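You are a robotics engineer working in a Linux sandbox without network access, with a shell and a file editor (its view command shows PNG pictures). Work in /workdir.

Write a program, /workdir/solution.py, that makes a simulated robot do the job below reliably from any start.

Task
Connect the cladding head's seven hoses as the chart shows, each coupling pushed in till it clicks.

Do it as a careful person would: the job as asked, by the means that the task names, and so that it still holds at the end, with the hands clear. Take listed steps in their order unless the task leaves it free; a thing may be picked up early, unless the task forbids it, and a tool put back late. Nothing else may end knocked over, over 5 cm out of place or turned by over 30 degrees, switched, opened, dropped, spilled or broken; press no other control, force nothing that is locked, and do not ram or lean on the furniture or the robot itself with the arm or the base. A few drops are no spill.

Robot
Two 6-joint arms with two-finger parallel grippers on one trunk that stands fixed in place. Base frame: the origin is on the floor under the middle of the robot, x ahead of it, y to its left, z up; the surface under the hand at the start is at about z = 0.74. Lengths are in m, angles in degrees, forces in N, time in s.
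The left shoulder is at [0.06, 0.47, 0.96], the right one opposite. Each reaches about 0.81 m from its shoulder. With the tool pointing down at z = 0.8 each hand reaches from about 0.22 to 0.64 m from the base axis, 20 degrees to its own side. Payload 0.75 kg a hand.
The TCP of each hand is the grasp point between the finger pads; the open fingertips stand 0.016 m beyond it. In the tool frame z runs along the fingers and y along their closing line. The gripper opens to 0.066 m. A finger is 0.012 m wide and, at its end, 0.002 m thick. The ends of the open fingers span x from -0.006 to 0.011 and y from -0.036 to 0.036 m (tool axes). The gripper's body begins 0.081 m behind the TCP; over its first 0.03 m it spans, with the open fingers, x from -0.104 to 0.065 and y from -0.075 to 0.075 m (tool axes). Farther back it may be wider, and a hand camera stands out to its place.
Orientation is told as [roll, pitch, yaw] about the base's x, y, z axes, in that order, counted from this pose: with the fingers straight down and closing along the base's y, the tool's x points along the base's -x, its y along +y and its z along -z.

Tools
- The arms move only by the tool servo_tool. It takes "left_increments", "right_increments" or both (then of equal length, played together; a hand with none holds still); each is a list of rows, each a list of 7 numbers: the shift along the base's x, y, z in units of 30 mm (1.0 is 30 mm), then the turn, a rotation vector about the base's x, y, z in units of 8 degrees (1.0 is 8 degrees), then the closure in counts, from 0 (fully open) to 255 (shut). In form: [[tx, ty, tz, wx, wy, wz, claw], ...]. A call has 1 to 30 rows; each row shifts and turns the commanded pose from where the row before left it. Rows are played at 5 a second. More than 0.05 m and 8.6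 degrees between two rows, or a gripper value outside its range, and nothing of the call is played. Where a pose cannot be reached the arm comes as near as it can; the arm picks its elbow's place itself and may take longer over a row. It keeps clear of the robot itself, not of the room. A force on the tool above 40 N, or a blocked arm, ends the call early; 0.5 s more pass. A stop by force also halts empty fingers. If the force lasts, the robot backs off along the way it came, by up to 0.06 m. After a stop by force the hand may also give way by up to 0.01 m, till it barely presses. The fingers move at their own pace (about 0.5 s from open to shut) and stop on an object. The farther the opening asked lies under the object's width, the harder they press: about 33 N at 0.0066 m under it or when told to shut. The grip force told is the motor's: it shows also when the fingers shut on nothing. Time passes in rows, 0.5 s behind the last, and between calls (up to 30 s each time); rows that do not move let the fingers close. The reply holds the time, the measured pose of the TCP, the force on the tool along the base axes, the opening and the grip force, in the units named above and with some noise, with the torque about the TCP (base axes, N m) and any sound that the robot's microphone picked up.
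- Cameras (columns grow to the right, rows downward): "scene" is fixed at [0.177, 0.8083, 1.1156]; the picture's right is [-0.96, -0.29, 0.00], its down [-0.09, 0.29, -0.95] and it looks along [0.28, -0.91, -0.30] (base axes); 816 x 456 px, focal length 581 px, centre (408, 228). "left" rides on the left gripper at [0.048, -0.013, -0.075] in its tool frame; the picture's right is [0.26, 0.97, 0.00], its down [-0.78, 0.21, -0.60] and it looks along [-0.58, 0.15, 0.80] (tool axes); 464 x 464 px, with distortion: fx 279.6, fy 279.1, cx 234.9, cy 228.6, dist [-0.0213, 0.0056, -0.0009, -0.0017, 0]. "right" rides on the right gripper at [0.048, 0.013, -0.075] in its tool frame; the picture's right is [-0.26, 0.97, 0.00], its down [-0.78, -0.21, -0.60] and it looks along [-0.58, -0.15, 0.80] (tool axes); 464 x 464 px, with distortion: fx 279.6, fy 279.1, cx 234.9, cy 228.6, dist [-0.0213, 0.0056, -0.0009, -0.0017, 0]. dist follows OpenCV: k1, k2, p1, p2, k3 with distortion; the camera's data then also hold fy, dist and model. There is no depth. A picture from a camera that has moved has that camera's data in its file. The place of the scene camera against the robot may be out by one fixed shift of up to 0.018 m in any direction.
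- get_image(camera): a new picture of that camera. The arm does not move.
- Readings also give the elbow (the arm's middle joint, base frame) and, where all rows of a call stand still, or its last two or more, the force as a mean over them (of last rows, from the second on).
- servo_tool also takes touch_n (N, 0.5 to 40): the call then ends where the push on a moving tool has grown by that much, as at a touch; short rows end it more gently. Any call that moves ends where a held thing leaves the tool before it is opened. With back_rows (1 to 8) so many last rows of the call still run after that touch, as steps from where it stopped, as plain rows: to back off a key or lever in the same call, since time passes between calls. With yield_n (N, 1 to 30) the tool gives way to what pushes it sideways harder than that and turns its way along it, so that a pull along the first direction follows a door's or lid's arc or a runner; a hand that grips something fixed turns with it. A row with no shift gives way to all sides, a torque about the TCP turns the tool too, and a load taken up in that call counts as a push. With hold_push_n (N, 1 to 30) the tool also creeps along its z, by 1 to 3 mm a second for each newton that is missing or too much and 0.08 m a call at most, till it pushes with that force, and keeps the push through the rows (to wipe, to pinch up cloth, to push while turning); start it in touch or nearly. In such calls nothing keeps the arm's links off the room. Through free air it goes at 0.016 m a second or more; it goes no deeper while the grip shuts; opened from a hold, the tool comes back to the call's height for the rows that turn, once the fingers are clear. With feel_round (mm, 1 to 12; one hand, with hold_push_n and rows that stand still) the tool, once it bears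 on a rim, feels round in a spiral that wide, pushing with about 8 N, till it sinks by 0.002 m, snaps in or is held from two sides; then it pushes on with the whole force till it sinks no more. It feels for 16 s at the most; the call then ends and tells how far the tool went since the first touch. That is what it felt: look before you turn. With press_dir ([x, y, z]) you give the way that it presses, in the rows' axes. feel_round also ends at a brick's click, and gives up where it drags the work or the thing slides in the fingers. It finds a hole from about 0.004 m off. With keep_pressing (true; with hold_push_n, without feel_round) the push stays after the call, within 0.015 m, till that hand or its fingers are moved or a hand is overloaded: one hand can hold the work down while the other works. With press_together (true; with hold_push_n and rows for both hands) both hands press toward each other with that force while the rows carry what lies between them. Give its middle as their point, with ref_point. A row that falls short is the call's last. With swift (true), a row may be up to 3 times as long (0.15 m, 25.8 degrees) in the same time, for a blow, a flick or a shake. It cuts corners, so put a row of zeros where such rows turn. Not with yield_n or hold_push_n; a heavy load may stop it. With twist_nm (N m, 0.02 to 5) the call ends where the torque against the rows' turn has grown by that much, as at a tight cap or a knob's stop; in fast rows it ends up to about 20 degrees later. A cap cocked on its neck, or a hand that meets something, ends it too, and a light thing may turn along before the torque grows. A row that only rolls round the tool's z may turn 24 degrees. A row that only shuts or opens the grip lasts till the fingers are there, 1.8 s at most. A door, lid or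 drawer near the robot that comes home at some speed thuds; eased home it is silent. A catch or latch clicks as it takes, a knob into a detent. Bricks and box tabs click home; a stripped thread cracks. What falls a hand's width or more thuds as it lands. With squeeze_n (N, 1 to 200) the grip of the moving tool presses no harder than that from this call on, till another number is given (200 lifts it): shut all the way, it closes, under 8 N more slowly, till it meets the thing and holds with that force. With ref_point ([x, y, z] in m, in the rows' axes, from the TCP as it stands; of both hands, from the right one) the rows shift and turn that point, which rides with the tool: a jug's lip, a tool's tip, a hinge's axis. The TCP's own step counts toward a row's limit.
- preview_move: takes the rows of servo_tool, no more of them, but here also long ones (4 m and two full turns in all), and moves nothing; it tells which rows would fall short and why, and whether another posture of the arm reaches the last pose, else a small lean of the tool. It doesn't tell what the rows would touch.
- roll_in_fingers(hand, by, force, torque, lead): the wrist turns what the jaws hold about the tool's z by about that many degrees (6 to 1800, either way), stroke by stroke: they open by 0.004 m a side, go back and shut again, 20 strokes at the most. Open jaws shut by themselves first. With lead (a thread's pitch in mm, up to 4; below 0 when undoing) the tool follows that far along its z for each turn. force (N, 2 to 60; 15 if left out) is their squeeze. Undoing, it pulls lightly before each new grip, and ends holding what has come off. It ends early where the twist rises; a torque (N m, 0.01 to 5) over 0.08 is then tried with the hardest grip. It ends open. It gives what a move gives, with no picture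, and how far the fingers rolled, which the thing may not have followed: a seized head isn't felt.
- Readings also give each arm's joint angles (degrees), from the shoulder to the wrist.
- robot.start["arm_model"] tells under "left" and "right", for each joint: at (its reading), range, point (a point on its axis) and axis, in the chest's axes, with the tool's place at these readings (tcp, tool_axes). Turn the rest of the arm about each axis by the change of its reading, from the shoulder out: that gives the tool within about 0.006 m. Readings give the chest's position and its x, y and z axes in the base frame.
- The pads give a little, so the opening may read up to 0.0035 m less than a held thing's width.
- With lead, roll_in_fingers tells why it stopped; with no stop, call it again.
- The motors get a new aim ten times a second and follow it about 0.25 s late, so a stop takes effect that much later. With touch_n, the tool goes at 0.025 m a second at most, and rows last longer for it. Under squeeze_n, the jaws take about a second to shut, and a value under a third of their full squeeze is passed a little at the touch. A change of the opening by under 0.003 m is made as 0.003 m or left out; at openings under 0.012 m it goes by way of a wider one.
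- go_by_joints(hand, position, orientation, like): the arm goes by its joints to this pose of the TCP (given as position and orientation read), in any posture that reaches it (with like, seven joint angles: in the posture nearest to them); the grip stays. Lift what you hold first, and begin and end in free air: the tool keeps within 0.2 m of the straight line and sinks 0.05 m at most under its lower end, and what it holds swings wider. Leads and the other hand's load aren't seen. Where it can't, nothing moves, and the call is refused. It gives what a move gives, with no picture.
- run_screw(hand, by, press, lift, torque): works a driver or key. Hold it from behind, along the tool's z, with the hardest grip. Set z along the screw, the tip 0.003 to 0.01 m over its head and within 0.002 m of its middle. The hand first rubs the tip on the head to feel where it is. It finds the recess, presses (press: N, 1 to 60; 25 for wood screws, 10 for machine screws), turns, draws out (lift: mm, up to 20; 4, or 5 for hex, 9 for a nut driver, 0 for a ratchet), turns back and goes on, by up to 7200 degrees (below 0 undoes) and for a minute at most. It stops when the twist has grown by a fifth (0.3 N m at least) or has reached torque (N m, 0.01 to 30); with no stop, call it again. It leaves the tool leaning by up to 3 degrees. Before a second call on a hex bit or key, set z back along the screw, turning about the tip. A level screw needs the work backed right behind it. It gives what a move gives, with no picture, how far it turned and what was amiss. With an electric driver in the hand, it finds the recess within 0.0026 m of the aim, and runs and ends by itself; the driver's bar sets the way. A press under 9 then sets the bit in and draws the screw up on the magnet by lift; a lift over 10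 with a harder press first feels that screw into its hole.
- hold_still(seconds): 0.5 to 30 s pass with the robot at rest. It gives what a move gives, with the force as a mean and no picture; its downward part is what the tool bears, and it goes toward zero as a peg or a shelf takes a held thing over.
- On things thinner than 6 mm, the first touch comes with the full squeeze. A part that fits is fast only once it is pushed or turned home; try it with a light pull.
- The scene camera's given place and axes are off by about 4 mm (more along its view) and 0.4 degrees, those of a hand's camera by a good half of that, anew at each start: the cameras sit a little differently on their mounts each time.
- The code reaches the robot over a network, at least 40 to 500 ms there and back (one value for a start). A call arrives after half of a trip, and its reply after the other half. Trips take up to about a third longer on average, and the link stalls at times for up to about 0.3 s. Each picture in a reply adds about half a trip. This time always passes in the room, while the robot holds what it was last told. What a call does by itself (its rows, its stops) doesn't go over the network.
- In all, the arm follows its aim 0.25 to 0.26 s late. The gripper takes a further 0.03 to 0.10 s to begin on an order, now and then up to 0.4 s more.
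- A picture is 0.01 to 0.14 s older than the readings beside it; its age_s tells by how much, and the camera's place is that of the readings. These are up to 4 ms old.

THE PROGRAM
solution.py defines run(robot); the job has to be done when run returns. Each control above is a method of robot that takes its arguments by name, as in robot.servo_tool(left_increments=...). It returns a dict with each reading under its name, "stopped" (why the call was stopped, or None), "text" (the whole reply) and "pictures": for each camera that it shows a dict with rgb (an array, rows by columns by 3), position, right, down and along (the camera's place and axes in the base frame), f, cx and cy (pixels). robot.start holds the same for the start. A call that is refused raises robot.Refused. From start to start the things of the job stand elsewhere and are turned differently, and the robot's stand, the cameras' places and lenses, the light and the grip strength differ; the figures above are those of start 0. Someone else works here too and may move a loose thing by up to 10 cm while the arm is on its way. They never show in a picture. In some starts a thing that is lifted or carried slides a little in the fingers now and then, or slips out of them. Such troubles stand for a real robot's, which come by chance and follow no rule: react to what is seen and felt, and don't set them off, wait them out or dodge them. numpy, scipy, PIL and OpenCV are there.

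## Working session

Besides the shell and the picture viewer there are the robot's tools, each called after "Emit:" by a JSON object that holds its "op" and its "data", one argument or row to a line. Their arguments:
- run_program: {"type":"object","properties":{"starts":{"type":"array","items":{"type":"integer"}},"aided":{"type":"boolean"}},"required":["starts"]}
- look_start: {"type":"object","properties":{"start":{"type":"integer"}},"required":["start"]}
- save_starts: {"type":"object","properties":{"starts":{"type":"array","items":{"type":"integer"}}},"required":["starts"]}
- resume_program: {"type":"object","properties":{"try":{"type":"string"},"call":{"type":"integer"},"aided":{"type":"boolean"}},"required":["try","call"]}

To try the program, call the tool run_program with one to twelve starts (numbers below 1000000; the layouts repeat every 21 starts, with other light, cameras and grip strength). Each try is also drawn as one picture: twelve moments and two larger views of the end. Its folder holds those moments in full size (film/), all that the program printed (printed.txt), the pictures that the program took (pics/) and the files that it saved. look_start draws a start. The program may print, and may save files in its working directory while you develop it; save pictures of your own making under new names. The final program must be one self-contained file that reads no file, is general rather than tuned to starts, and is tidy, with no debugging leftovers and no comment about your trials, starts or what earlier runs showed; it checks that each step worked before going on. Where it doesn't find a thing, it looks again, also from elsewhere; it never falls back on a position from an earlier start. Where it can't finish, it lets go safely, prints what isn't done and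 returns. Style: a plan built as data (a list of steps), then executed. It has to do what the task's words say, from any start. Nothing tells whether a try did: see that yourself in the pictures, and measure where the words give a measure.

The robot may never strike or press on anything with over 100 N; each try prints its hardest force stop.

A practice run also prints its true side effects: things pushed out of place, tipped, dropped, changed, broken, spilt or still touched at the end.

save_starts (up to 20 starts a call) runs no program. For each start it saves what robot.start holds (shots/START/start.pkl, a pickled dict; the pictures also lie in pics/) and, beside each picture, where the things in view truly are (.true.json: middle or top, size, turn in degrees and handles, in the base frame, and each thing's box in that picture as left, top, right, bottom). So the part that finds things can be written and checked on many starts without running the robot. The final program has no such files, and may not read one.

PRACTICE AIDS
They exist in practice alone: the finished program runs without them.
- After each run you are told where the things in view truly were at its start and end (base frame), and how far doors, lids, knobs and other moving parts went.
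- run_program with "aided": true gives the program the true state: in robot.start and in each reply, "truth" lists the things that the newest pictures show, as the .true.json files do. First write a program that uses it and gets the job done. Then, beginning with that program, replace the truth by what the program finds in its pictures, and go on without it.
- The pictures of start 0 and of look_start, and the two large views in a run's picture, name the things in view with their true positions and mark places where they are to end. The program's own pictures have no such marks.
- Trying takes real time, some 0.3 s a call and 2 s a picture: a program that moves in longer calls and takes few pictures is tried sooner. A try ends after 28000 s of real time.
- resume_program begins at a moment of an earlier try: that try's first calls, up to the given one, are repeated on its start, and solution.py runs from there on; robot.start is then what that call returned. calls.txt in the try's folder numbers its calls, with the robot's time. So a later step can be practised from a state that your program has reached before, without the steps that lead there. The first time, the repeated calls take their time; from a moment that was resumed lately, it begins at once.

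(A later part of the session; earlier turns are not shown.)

Emit:
{"op": "run_program", "data": {
  "starts": [2103,2104,2105,2106,2107,2108,2109,2110,2111]
}}

```text
start 2103: the program ran to its end; ended at 1453 s after 923 calls; force stops 0; side effects: none; picture: runs/037_start2103/film.png
truly, at the start (base frame, m): white hose middle [0.372, 0.37, 0.744]; white hose coupling middle [0.468, 0.445, 0.747], turned -57.0 degrees; white hose coupling middle [0.497, 0.399, 0.747], turned -57.0 degrees; white hose middle [0.325, 0.282, 0.745]; white hose coupling middle [0.424, 0.359, 0.747], turned -62.0 degrees; white hose coupling middle [0.429, 0.339, 0.747], turned -46.0 degrees; white hose middle [0.307, 0.074, 0.744]; white hose coupling middle [0.425, 0.112, 0.747], turned -82.0 degrees; white hose coupling middle [0.426, 0.097, 0.747], turned -68.0 degrees; white hose middle [0.361, -0.063, 0.744]; white hose coupling middle [0.488, -0.084, 0.747], turned -117.0 degrees; white hose coupling middle [0.463, -0.132, 0.747], turned -118.0 degrees; blue hose middle [0.282, -0.033, 0.749]; blue hose coupling middle [0.4, -0.008, 0.747], turned 111.0 degrees; blue hose coupling middle [0.4, -0.035, 0.747], turned 79.0 degrees; red hose middle [0.278, -0.239, 0.744]
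truly, at the end (base frame, m): white hose middle [0.437, 0.246, 0.76]; white hose coupling middle [0.533, 0.382, 0.778], turned -88.0 degrees; white hose coupling middle [0.533, 0.1, 0.778], turned -92.0 degrees; white hose middle [0.428, 0.297, 0.763]; white hose coupling middle [0.533, 0.176, 0.778], turned 88.0 degrees; white hose coupling middle [0.533, 0.42, 0.778], turned 92.0 degrees; white hose middle [0.417, 0.223, 0.761]; white hose coupling middle [0.533, 0.306, 0.778], turned -90.0 degrees; white hose coupling middle [0.533, 0.138, 0.778], turned -91.0 degrees; white hose middle [0.425, 0.281, 0.768]; white hose coupling middle [0.533, 0.214, 0.778], turned -90.0 degrees; white hose coupling middle [0.533, 0.344, 0.778], turned -89.0 degrees; blue hose middle [0.417, -0.023, 0.764]; blue hose coupling middle [0.533, -0.106, 0.778], turned 89.0 degrees; blue hose coupling middle [0.533, 0.062, 0.778], turned 91.0 degrees; red hose middle [0.416, -0.059, 0.764]
All seven hoses are connected.

start 2104: the program ran to its end; ended at 1117 s after 1011 calls; force stops 0; side effects: none; picture: runs/037_start2104/film.png
truly, at the start (base frame, m): white hose middle [0.289, 0.357, 0.744]; white hose coupling middle [0.415, 0.352, 0.747], turned -105.0 degrees; white hose coupling middle [0.401, 0.299, 0.747], turned -105.0 degrees; white hose middle [0.384, 0.165, 0.744]; white hose coupling middle [0.491, 0.232, 0.747], turned -70.0 degrees; white hose coupling middle [0.509, 0.181, 0.747], turned -70.0 degrees; white hose middle [0.339, -0.072, 0.748]; white hose coupling middle [0.464, -0.051, 0.747], turned 106.0 degrees; white hose coupling middle [0.453, -0.074, 0.749], turned 75.0 degrees; white hose middle [0.294, -0.164, 0.744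]; white hose coupling middle [0.418, -0.18, 0.747], turned -110.0 degrees; white hose coupling middle [0.4, -0.231, 0.747], turned -110.0 degrees; blue hose middle [0.384, -0.161, 0.745]; blue hose coupling middle [0.506, -0.133, 0.747], turned -93.0 degrees; blue hose coupling middle [0.503, -0.187, 0.747], turned -93.0 degrees; red hose middle [0.371, -0.42, 0.744]
truly, at the end (base frame, m): white hose middle [0.428, 0.198, 0.761]; white hose coupling middle [0.533, 0.32, 0.778], turned -89.0 degrees; white hose coupling middle [0.533, 0.076, 0.778], turned -90.0 degrees; white hose middle [0.437, 0.141, 0.76]; white hose coupling middle [0.533, 0.282, 0.778], turned -88.0 degrees; white hose coupling middle [0.533, 0.0, 0.778], turned -92.0 degrees; white hose middle [0.417, 0.123, 0.764]; white hose coupling middle [0.533, 0.038, 0.778], turned 89.0 degrees; white hose coupling middle [0.533, 0.206, 0.778], turned 90.0 degrees; white hose middle [0.413, 0.178, 0.764]; white hose coupling middle [0.533, 0.244, 0.778], turned -90.0 degrees; white hose coupling middle [0.533, 0.114, 0.778], turned -90.0 degrees; blue hose middle [0.417, -0.126, 0.764]; blue hose coupling middle [0.533, -0.038, 0.778], turned -89.0 degrees; blue hose coupling middle [0.533, -0.206, 0.778], turned -91.0 degrees; red hose middle [0.416, -0.159, 0.764]
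Could not start one end of the white hose from 4 to C this time: the fingers missed the coupling's body
Could not start one end of the blue hose from COLD to IN this time: a plugged hose lies over the coupling
All seven hoses are connected.

start 2105: the program ran to its end; ended at 1455 s after 932 calls; force stops 0; side effects: none; picture: runs/037_start2105/film.png
truly, at the start (base frame, m): white hose middle [0.388, 0.264, 0.744]; white hose coupling middle [0.512, 0.288, 0.747], turned -91.0 degrees; white hose coupling middle [0.511, 0.234, 0.747], turned -91.0 degrees; white hose middle [0.387, 0.147, 0.744]; white hose coupling middle [0.513, 0.154, 0.747], turned -99.0 degrees; white hose coupling middle [0.504, 0.101, 0.747], turned -99.0 degrees; white hose middle [0.369, -0.138, 0.749]; white hose coupling middle [0.472, -0.063, 0.747], turned -65.0 degrees; white hose coupling middle [0.491, -0.113, 0.747], turned -65.0 degrees; white hose middle [0.278, -0.345, 0.745]; white hose coupling middle [0.389, -0.285, 0.747], turned -72.0 degrees; white hose coupling middle [0.397, -0.319, 0.747], turned -65.0 degrees; blue hose middle [0.387, -0.152, 0.744]; blue hose coupling middle [0.507, -0.191, 0.747], turned -120.0 degrees; blue hose coupling middle [0.48, -0.237, 0.747], turned -120.0 degrees; red hose middle [0.319, -0.411, 0.746]
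truly, at the end (base frame, m): white hose middle [0.428, 0.096, 0.762]; white hose coupling middle [0.533, 0.22, 0.778], turned -89.0 degrees; white hose coupling middle [0.533, -0.023, 0.778], turned -91.0 degrees; white hose middle [0.428, 0.02, 0.771]; white hose coupling middle [0.533, -0.061, 0.778], turned -93.0 degrees; white hose coupling middle [0.533, 0.106, 0.778], turned -89.0 degrees; white hose middle [0.436, 0.04, 0.76]; white hose coupling middle [0.533, 0.182, 0.778], turned -88.0 degrees; white hose coupling middle [0.533, -0.099, 0.778], turned -92.0 degrees; white hose middle [0.414, 0.078, 0.774]; white hose coupling middle [0.533, 0.144, 0.778], turned -91.0 degrees; white hose coupling middle [0.533, 0.014, 0.778], turned 89.0 degrees; blue hose middle [0.416, -0.222, 0.762]; blue hose coupling middle [0.533, -0.138, 0.778], turned -89.0 degrees; blue hose coupling middle [0.533, -0.306, 0.778], turned -91.0 degrees; red hose middle [0.416, -0.259, 0.763]
Could not start one end of the white hose from 3 to A this time: the coupling has shifted too far in the fingers
All seven hoses are connected.

start 2106: the program ran to its end; ended at 1275 s after 1051 calls; force stops 0; side effects: none; picture: runs/037_start2106/film.png
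truly, at the start (base frame, m): white hose middle [0.272, 0.176, 0.746]; white hose coupling middle [0.385, 0.228, 0.747], turned -78.0 degrees; white hose coupling middle [0.4, 0.173, 0.747], turned -80.0 degrees; white hose middle [0.339, 0.214, 0.744]; white hose coupling middle [0.463, 0.235, 0.747], turned -93.0 degrees; white hose coupling middle [0.46, 0.183, 0.747], turned -93.0 degrees; white hose middle [0.34, -0.073, 0.744]; white hose coupling middle [0.461, -0.038, 0.747], turned -86.0 degrees; white hose coupling middle [0.464, -0.092, 0.747], turned -86.0 degrees; white hose middle [0.3, -0.271, 0.744]; white hose coupling middle [0.418, -0.229, 0.747], turned -83.0 degrees; white hose coupling middle [0.425, -0.283, 0.747], turned -83.0 degrees; blue hose middle [0.389, -0.169, 0.744]; blue hose coupling middle [0.515, -0.167, 0.747], turned -101.0 degrees; blue hose coupling middle [0.505, -0.22, 0.747], turned -101.0 degrees; red hose middle [0.316, -0.348, 0.744]
truly, at the end (base frame, m): white hose middle [0.428, 0.148, 0.763]; white hose coupling middle [0.533, 0.027, 0.778], turned 88.0 degrees; white hose coupling middle [0.533, 0.27, 0.778], turned 91.0 degrees; white hose middle [0.436, 0.091, 0.761]; white hose coupling middle [0.533, 0.232, 0.778], turned -88.0 degrees; white hose coupling middle [0.533, -0.049, 0.778], turned -92.0 degrees; white hose middle [0.417, 0.073, 0.761]; white hose coupling middle [0.533, 0.156, 0.778], turned -89.0 degrees; white hose coupling middle [0.533, -0.011, 0.778], turned -91.0 degrees; white hose middle [0.422, 0.124, 0.781]; white hose coupling middle [0.533, 0.064, 0.778], turned -91.0 degrees; white hose coupling middle [0.533, 0.194, 0.778], turned -89.0 degrees; blue hose middle [0.417,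 -0.172, 0.761]; blue hose coupling middle [0.533, -0.088, 0.778], turned -89.0 degrees; blue hose coupling middle [0.533, -0.256, 0.778], turned -91.0 degrees; red hose middle [0.429, -0.211, 0.772]
Could not start one end of the blue hose from COLD to IN this time: no loose blue coupling can be taken up
Could not start one end of the red hose from WARM to OUT this time: a plugged hose lies over the coupling
All seven hoses are connected.

start 2107: the program ran to its end; ended at 1245 s after 1049 calls; force stops 0; side effects: none; picture: runs/037_start2107/film.png
truly, at the start (base frame, m): white hose middle [0.422, 0.346, 0.744]; white hose coupling middle [0.54, 0.301, 0.747], turned -123.0 degrees; white hose coupling middle [0.511, 0.256, 0.747], turned -123.0 degrees; white hose middle [0.264, 0.073, 0.744]; white hose coupling middle [0.39, 0.061, 0.747], turned -108.0 degrees; white hose coupling middle [0.373, 0.009, 0.747], turned -108.0 degrees; white hose middle [0.362, -0.121, 0.745]; white hose coupling middle [0.476, -0.086, 0.747], turned -89.0 degrees; white hose coupling middle [0.491, -0.13, 0.747], turned -83.0 degrees; white hose middle [0.359, -0.358, 0.744]; white hose coupling middle [0.465, -0.297, 0.747], turned -66.0 degrees; white hose coupling middle [0.486, -0.347, 0.747], turned -66.0 degrees; blue hose middle [0.302, -0.203, 0.744]; blue hose coupling middle [0.419, -0.156, 0.747], turned -81.0 degrees; blue hose coupling middle [0.428, -0.21, 0.747], turned -81.0 degrees; red hose middle [0.319, -0.468, 0.744]
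truly, at the end (base frame, m): white hose middle [0.427, 0.098, 0.76]; white hose coupling middle [0.533, 0.22, 0.778], turned -88.0 degrees; white hose coupling middle [0.532, -0.024, 0.778], turned -92.0 degrees; white hose middle [0.416, 0.022, 0.761]; white hose coupling middle [0.533, 0.106, 0.778], turned -89.0 degrees; white hose coupling middle [0.533, -0.062, 0.778], turned -91.0 degrees; white hose middle [0.436, 0.04, 0.761]; white hose coupling middle [0.533, 0.182, 0.778], turned -88.0 degrees; white hose coupling middle [0.533, -0.1, 0.778], turned -92.0 degrees; white hose middle [0.425, 0.084, 0.768]; white hose coupling middle [0.533, 0.014, 0.778], turned -92.0 degrees; white hose coupling middle [0.533, 0.144, 0.778], turned -88.0 degrees; blue hose middle [0.416, -0.222, 0.763]; blue hose coupling middle [0.533, -0.138, 0.778], turned -89.0 degrees; blue hose coupling middle [0.533, -0.306, 0.778], turned -91.0 degrees; red hose middle [0.416, -0.258, 0.764]
Could not start the other end of the white hose from 2 to D this time: the fingers met something on their way down
Could not start the other end of the white hose from 2 to D this time: a place is out of reach
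Could not start one end of the red hose from WARM to OUT this time: the coupling has shifted too far in the fingers
All seven hoses are connected.

start 2108: the program ran to its end; ended at 1086 s after 911 calls; force stops 0; side effects: none; picture: runs/037_start2108/film.png
truly, at the start (base frame, m): white hose middle [0.284, 0.338, 0.744]; white hose coupling middle [0.406, 0.366, 0.747], turned -90.0 degrees; white hose coupling middle [0.407, 0.312, 0.747], turned -90.0 degrees; white hose middle [0.361, 0.187, 0.744]; white hose coupling middle [0.479, 0.231, 0.747], turned -82.0 degrees; white hose coupling middle [0.487, 0.177, 0.747], turned -82.0 degrees; white hose middle [0.398, 0.075, 0.744]; white hose coupling middle [0.52, 0.043, 0.747], turned -117.0 degrees; white hose coupling middle [0.495, -0.005, 0.747], turned -117.0 degrees; white hose middle [0.315, -0.216, 0.745]; white hose coupling middle [0.444, -0.201, 0.747], turned -96.0 degrees; white hose coupling middle [0.428, -0.267, 0.747], turned -99.0 degrees; blue hose middle [0.352, -0.026, 0.744]; blue hose coupling middle [0.473, -0.059, 0.747], turned -118.0 degrees; blue hose coupling middle [0.449, -0.107, 0.747], turned -118.0 degrees; red hose middle [0.395, -0.233, 0.747]
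truly, at the end (base frame, m): white hose middle [0.416, 0.12, 0.764]; white hose coupling middle [0.533, 0.038, 0.778], turned -91.0 degrees; white hose middle [0.437, 0.141, 0.76]; white hose coupling middle [0.533, 0.001, 0.778], turned -92.0 degrees; white hose middle [0.428, 0.198, 0.76]; white hose coupling middle [0.533, 0.076, 0.778], turned -91.0 degrees; white hose middle [0.424, 0.18, 0.765]; white hose coupling middle [0.533, 0.114, 0.778], turned -91.0 degrees; blue hose middle [0.417, -0.121, 0.761]; blue hose coupling middle [0.533, -0.038, 0.778], turned -90.0 degrees; blue hose coupling middle [0.533, -0.206, 0.778], turned -92.0 degrees; red hose middle [0.416, -0.158, 0.763]; red hose coupling middle [0.533, -0.076, 0.778], turned -91.0 degrees; red hose coupling middle [0.533, -0.244, 0.778], turned -91.0 degrees; green hose middle [0.417, -0.199, 0.761]; green hose coupling middle [0.533, -0.114, 0.778], turned -90.0 degrees
All seven hoses are connected.

start 2109: the program ran to its end; ended at 1403 s after 1046 calls; force stops 0; side effects: none; picture: runs/037_start2109/film.png
truly, at the start (base frame, m): white hose middle [0.304, 0.385, 0.744]; white hose coupling middle [0.427, 0.408, 0.747], turned -92.0 degrees; white hose coupling middle [0.426, 0.354, 0.747], turned -92.0 degrees; white hose middle [0.309, 0.271, 0.744]; white hose coupling middle [0.424, 0.321, 0.747], turned -79.0 degrees; white hose coupling middle [0.435, 0.268, 0.747], turned -79.0 degrees; white hose middle [0.325, 0.009, 0.744]; white hose coupling middle [0.441, 0.057, 0.747], turned -80.0 degrees; white hose coupling middle [0.45, 0.004, 0.747], turned -80.0 degrees; white hose middle [0.325, -0.107, 0.744]; white hose coupling middle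 [0.449, -0.126, 0.747], turned -111.0 degrees; white hose coupling middle [0.43, -0.176, 0.747], turned -111.0 degrees; blue hose middle [0.398, 0.008, 0.75]; blue hose coupling middle [0.52, -0.016, 0.747], turned -115.0 degrees; blue hose coupling middle [0.497, -0.065, 0.747], turned -115.0 degrees; red hose middle [0.349, -0.227, 0.744]
truly, at the end (base frame, m): white hose middle [0.427, 0.248, 0.761]; white hose coupling middle [0.533, 0.37, 0.778], turned -89.0 degrees; white hose coupling middle [0.533, 0.126, 0.778], turned -91.0 degrees; white hose middle [0.437, 0.19, 0.76]; white hose coupling middle [0.533, 0.331, 0.778], turned -88.0 degrees; white hose coupling middle [0.533, 0.051, 0.778], turned -92.0 degrees; white hose middle [0.417, 0.172, 0.76]; white hose coupling middle [0.533, 0.256, 0.778], turned -88.0 degrees; white hose coupling middle [0.533, 0.088, 0.778], turned -91.0 degrees; white hose middle [0.424, 0.23, 0.767]; white hose coupling middle [0.533, 0.164, 0.778], turned -92.0 degrees; white hose coupling middle [0.533, 0.294, 0.778], turned -90.0 degrees; blue hose middle [0.417, -0.071, 0.766]; blue hose coupling middle [0.533, 0.012, 0.778], turned -89.0 degrees; blue hose coupling middle [0.533, -0.156, 0.778], turned -91.0 degrees; red hose middle [0.416, -0.109, 0.767]
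Could not start one end of the white hose from 4 to C this time: the coupling slipped out of the fingers
All seven hoses are connected.

start 2110: the program ran to its end; ended at 1121 s after 960 calls; force stops 0; side effects: none; picture: runs/037_start2110/film.png
truly, at the start (base frame, m): white hose middle [0.356, 0.267, 0.744]; white hose coupling middle [0.48, 0.243, 0.747], turned -113.0 degrees; white hose coupling middle [0.458, 0.193, 0.747], turned -113.0 degrees; white hose middle [0.271, 0.171, 0.744]; white hose coupling middle [0.394, 0.145, 0.747], turned -115.0 degrees; white hose coupling middle [0.372, 0.095, 0.747], turned -115.0 degrees; white hose middle [0.349, -0.113, 0.744]; white hose coupling middle [0.464, -0.064, 0.747], turned -80.0 degrees; white hose coupling middle [0.474, -0.117, 0.747], turned -80.0 degrees; white hose middle [0.325, -0.382, 0.744]; white hose coupling middle [0.417, -0.295, 0.747], turned -61.0 degrees; white hose coupling middle [0.445, -0.341, 0.747], turned -57.0 degrees; blue hose middle [0.371, -0.273, 0.744]; blue hose coupling middle [0.469, -0.195, 0.747], turned -64.0 degrees; blue hose coupling middle [0.493, -0.243, 0.747], turned -64.0 degrees; red hose middle [0.3, -0.469, 0.745]
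truly, at the end (base frame, m): white hose middle [0.428, 0.091, 0.761]; white hose coupling middle [0.533, 0.22, 0.778], turned -88.0 degrees; white hose coupling middle [0.533, -0.024, 0.778], turned -92.0 degrees; white hose middle [0.417, 0.024, 0.762]; white hose coupling middle [0.533, 0.106, 0.778], turned -89.0 degrees; white hose coupling middle [0.533, -0.062, 0.778], turned -91.0 degrees; white hose middle [0.436, 0.04, 0.761]; white hose coupling middle [0.533, 0.181, 0.778], turned -88.0 degrees; white hose coupling middle [0.533, -0.099, 0.778], turned -92.0 degrees; white hose middle [0.414, 0.077, 0.765]; white hose coupling middle [0.533, 0.014, 0.778], turned 91.0 degrees; blue hose middle [0.417, -0.222, 0.763]; blue hose coupling middle [0.533, -0.138, 0.778], turned -89.0 degrees; blue hose coupling middle [0.533, -0.306, 0.778], turned -90.0 degrees; red hose middle [0.416, -0.261, 0.767]; red hose coupling middle [0.533, -0.344, 0.778], turned 90.0 degrees
Could not start one end of the white hose from 3 to A this time: the coupling has shifted too far in the fingers
All seven hoses are connected.

start 2111: the program ran to its end; ended at 1454 s after 1045 calls; force stops 0; side effects: none; picture: runs/037_start2111/film.png
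truly, at the start (base frame, m): white hose middle [0.321, 0.271, 0.746]; white hose coupling middle [0.411, 0.363, 0.747], turned -55.0 degrees; white hose coupling middle [0.433, 0.319, 0.747], turned -53.0 degrees; white hose middle [0.334, 0.205, 0.745]; white hose coupling middle [0.453, 0.245, 0.747], turned -83.0 degrees; white hose coupling middle [0.459, 0.195, 0.747], turned -83.0 degrees; white hose middle [0.404, -0.057, 0.75]; white hose coupling middle [0.497, 0.027, 0.747], turned -64.0 degrees; white hose coupling middle [0.52, -0.022, 0.747], turned -64.0 degrees; white hose middle [0.366, -0.165, 0.744]; white hose coupling middle [0.49, -0.185, 0.747], turned -111.0 degrees; white hose coupling middle [0.47, -0.235, 0.747], turned -111.0 degrees; blue hose middle [0.305, -0.028, 0.744]; blue hose coupling middle [0.427, -0.058, 0.747], turned -116.0 degrees; blue hose coupling middle [0.403, -0.107, 0.747], turned -116.0 degrees; red hose middle [0.386, -0.349, 0.744]
truly, at the end (base frame, m): white hose middle [0.428, 0.198, 0.763]; white hose coupling middle [0.533, 0.077, 0.778], turned 88.0 degrees; white hose coupling middle [0.533, 0.32, 0.778], turned 92.0 degrees; white hose middle [0.46, 0.14, 0.765]; white hose coupling middle [0.533, 0.001, 0.778], turned -92.0 degrees; white hose coupling middle [0.533, 0.282, 0.778], turned -88.0 degrees; white hose middle [0.428, 0.177, 0.778]; white hose coupling middle [0.533, 0.114, 0.777], turned -94.0 degrees; white hose coupling middle [0.533, 0.244, 0.778], turned -89.0 degrees; white hose middle [0.417, 0.124, 0.76]; white hose coupling middle [0.533, 0.206, 0.778], turned -89.0 degrees; white hose coupling middle [0.533, 0.038, 0.778], turned -91.0 degrees; blue hose middle [0.416, -0.122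, 0.764]; blue hose coupling middle [0.533, -0.038, 0.778], turned -88.0 degrees; blue hose coupling middle [0.533, -0.206, 0.778], turned -91.0 degrees; red hose middle [0.416, -0.158, 0.765]
Could not start one end of the white hose from 3 to A this time: no loose white coupling can be taken up
All seven hoses are connected.
```

```bash
cd /workdir && python3 t_fin.py 037 0 5 tmp/a.png && python3 t_fin.py 037 5 9 tmp/b.png; for d in runs/037_start*; do echo == $d; grep -i -E "slip|shift|block|force|stop|drop|thud" $d/printed.txt | head -8; done; grep -c click runs/037_start*/calls.txt; cat t_fin.py | head -40
```

```text
== runs/037_start2103
== runs/037_start2104
== runs/037_start2105
Could not start one end of the white hose from 3 to A this time: the coupling has shifted too far in the fingers
== runs/037_start2106
== runs/037_start2107
Could not start one end of the red hose from WARM to OUT this time: the coupling has shifted too far in the fingers
== runs/037_start2108
== runs/037_start2109
Could not start one end of the white hose from 4 to C this time: the coupling slipped out of the fingers
== runs/037_start2110
Could not start one end of the white hose from 3 to A this time: the coupling has shifted too far in the fingers
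== runs/037_start2111
runs/037_start2103/calls.txt:0
runs/037_start2104/calls.txt:0
runs/037_start2105/calls.txt:0
runs/037_start2106/calls.txt:0
runs/037_start2107/calls.txt:0
runs/037_start2108/calls.txt:0
runs/037_start2109/calls.txt:0
runs/037_start2110/calls.txt:0
runs/037_start2111/calls.txt:0
import sys,glob,re,cv2,numpy as np
rows=[]
for d in sorted(glob.glob(f'/workdir/runs/{sys.argv[1]}_*'))[int(sys.argv[2]):int(sys.argv[3])]:
    fs=sorted(glob.glob(d+'/pics/*.png'),key=lambda f:int(re.findall(r'/(\d+)_[a-z]+\.png',f)[0]))[-14:]
    t=[]
    for i in (1,2,5,7,9,12):
        im=cv2.imread(fs[i])[:260,40:400]; im=cv2.resize(im,None,fx=0.75,fy=0.75,interpolation=cv2.INTER_AREA)[::-1,::-1].copy()
        cv2.putText(im,d[-4:],(3,190),0,0.45,(0,255,255),1); t.append(im)
    rows.append(np.hstack(t))
cv2.imwrite(sys.argv[4],np.vstack(rows))
```

View /workdir/tmp/a.png

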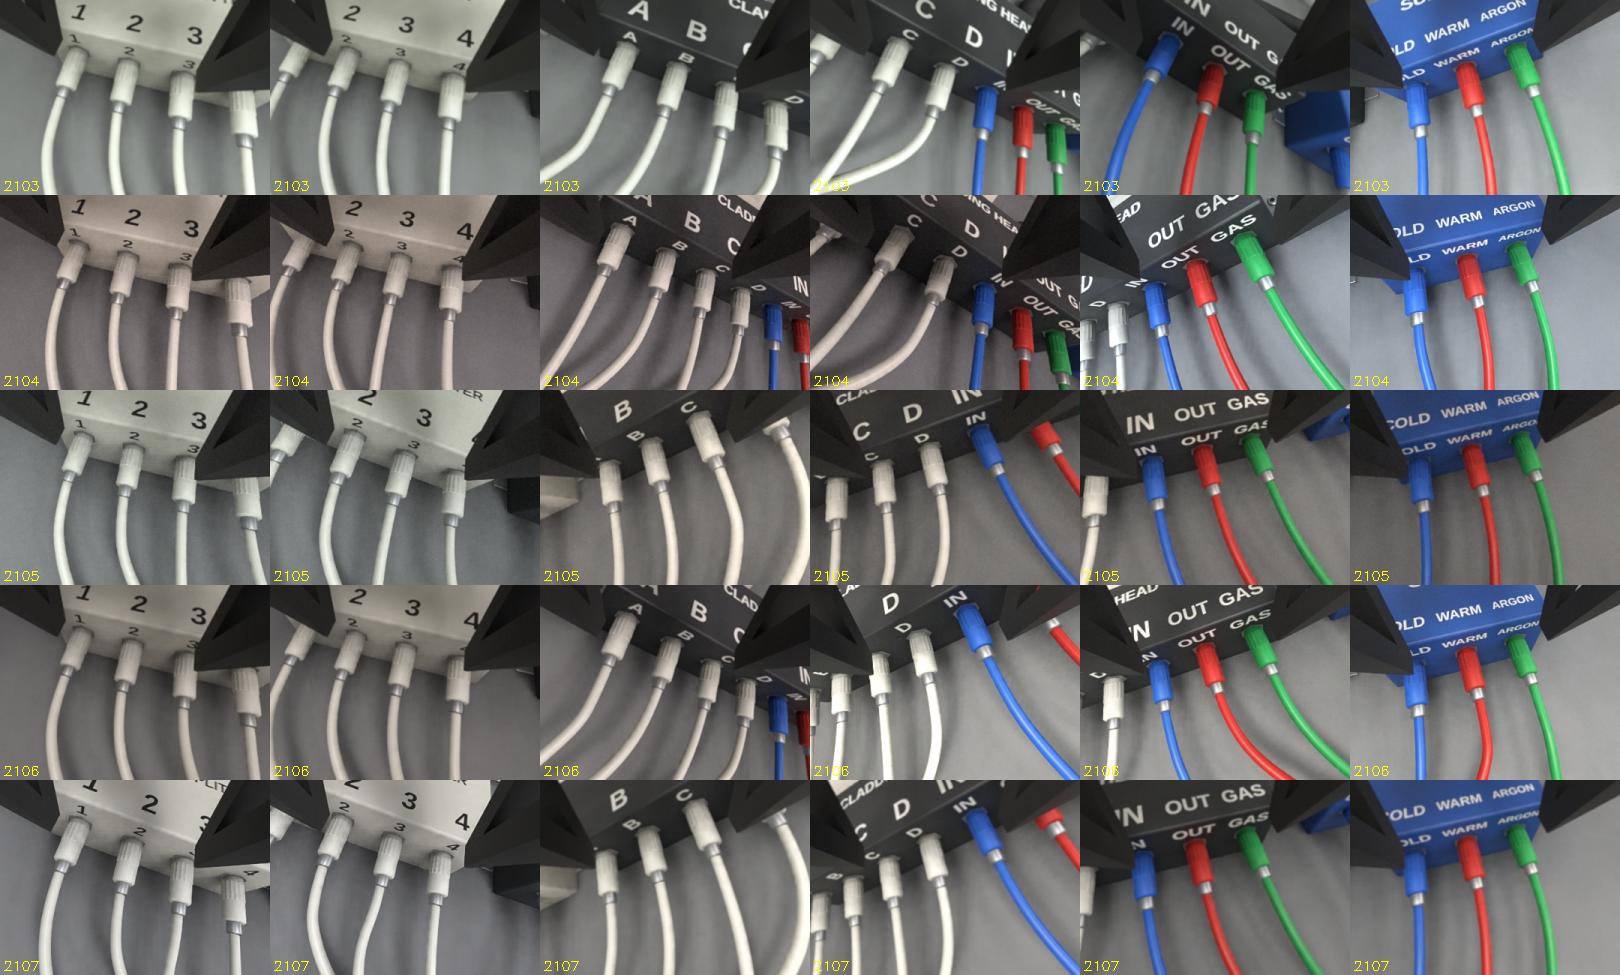

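View /workdir/tmp/b.png

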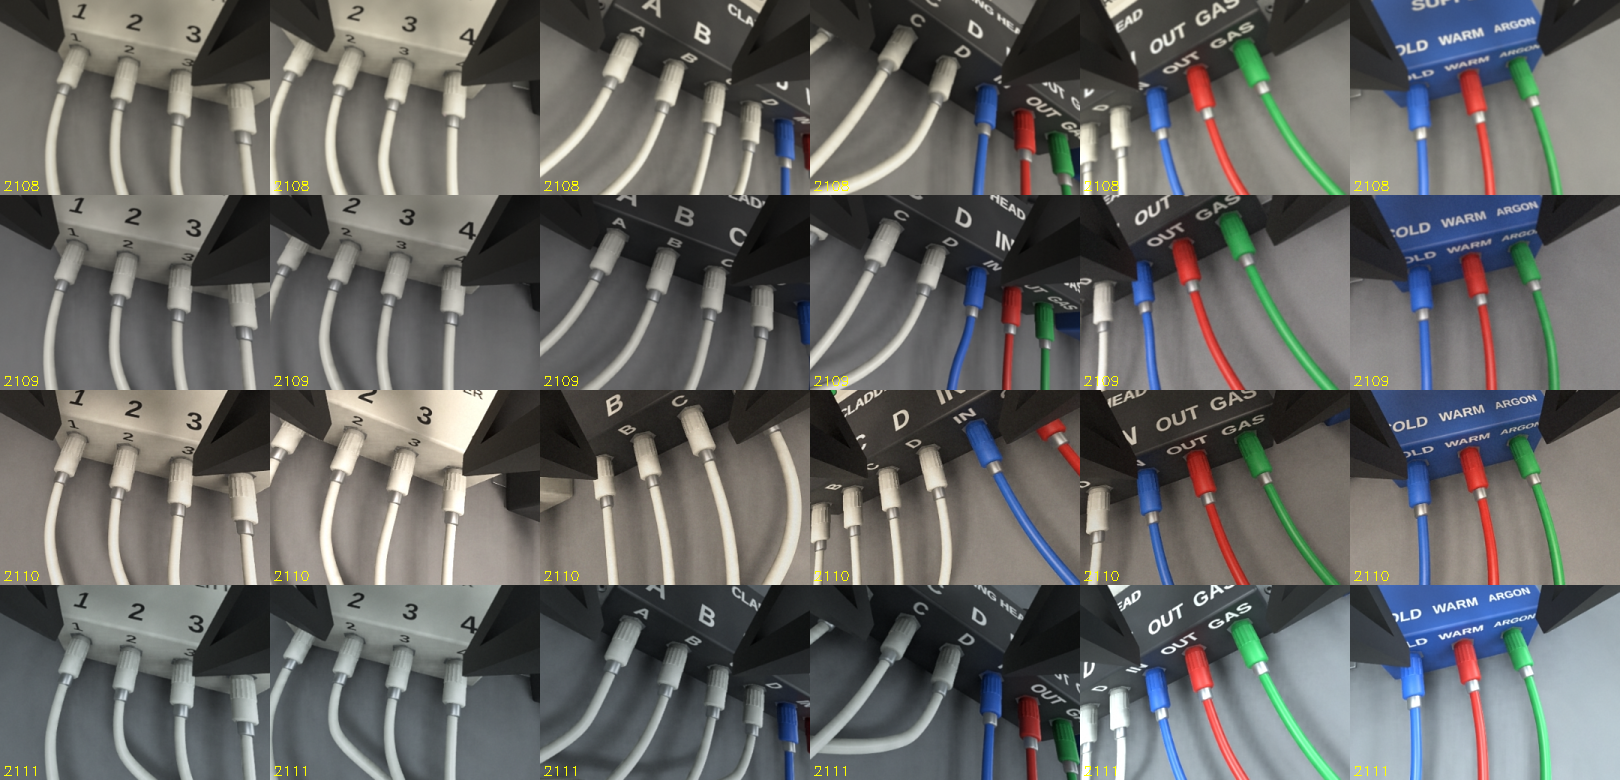

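View /workdir/runs/037_start2111/film.png

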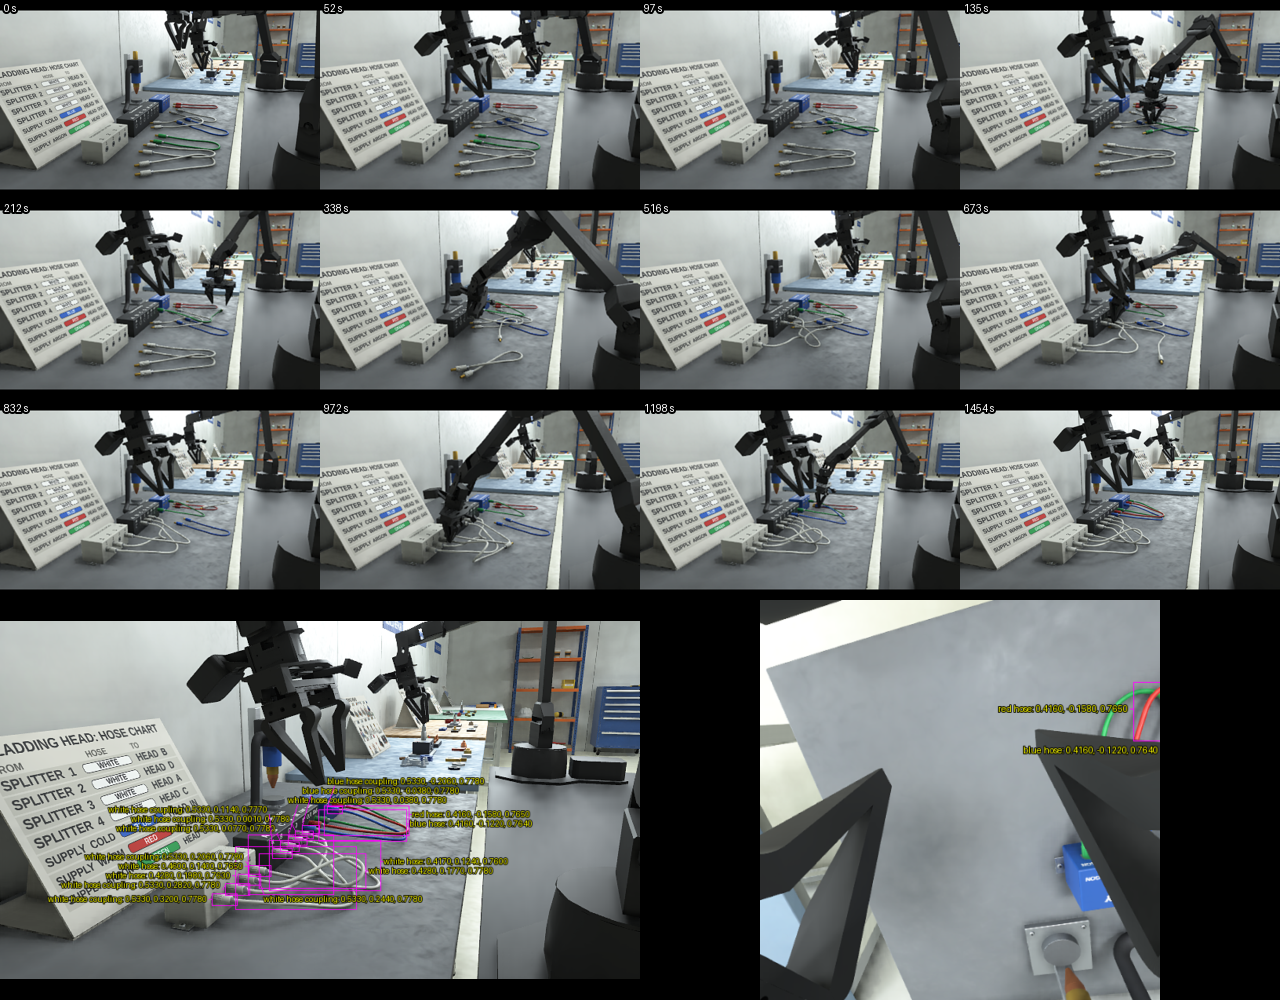

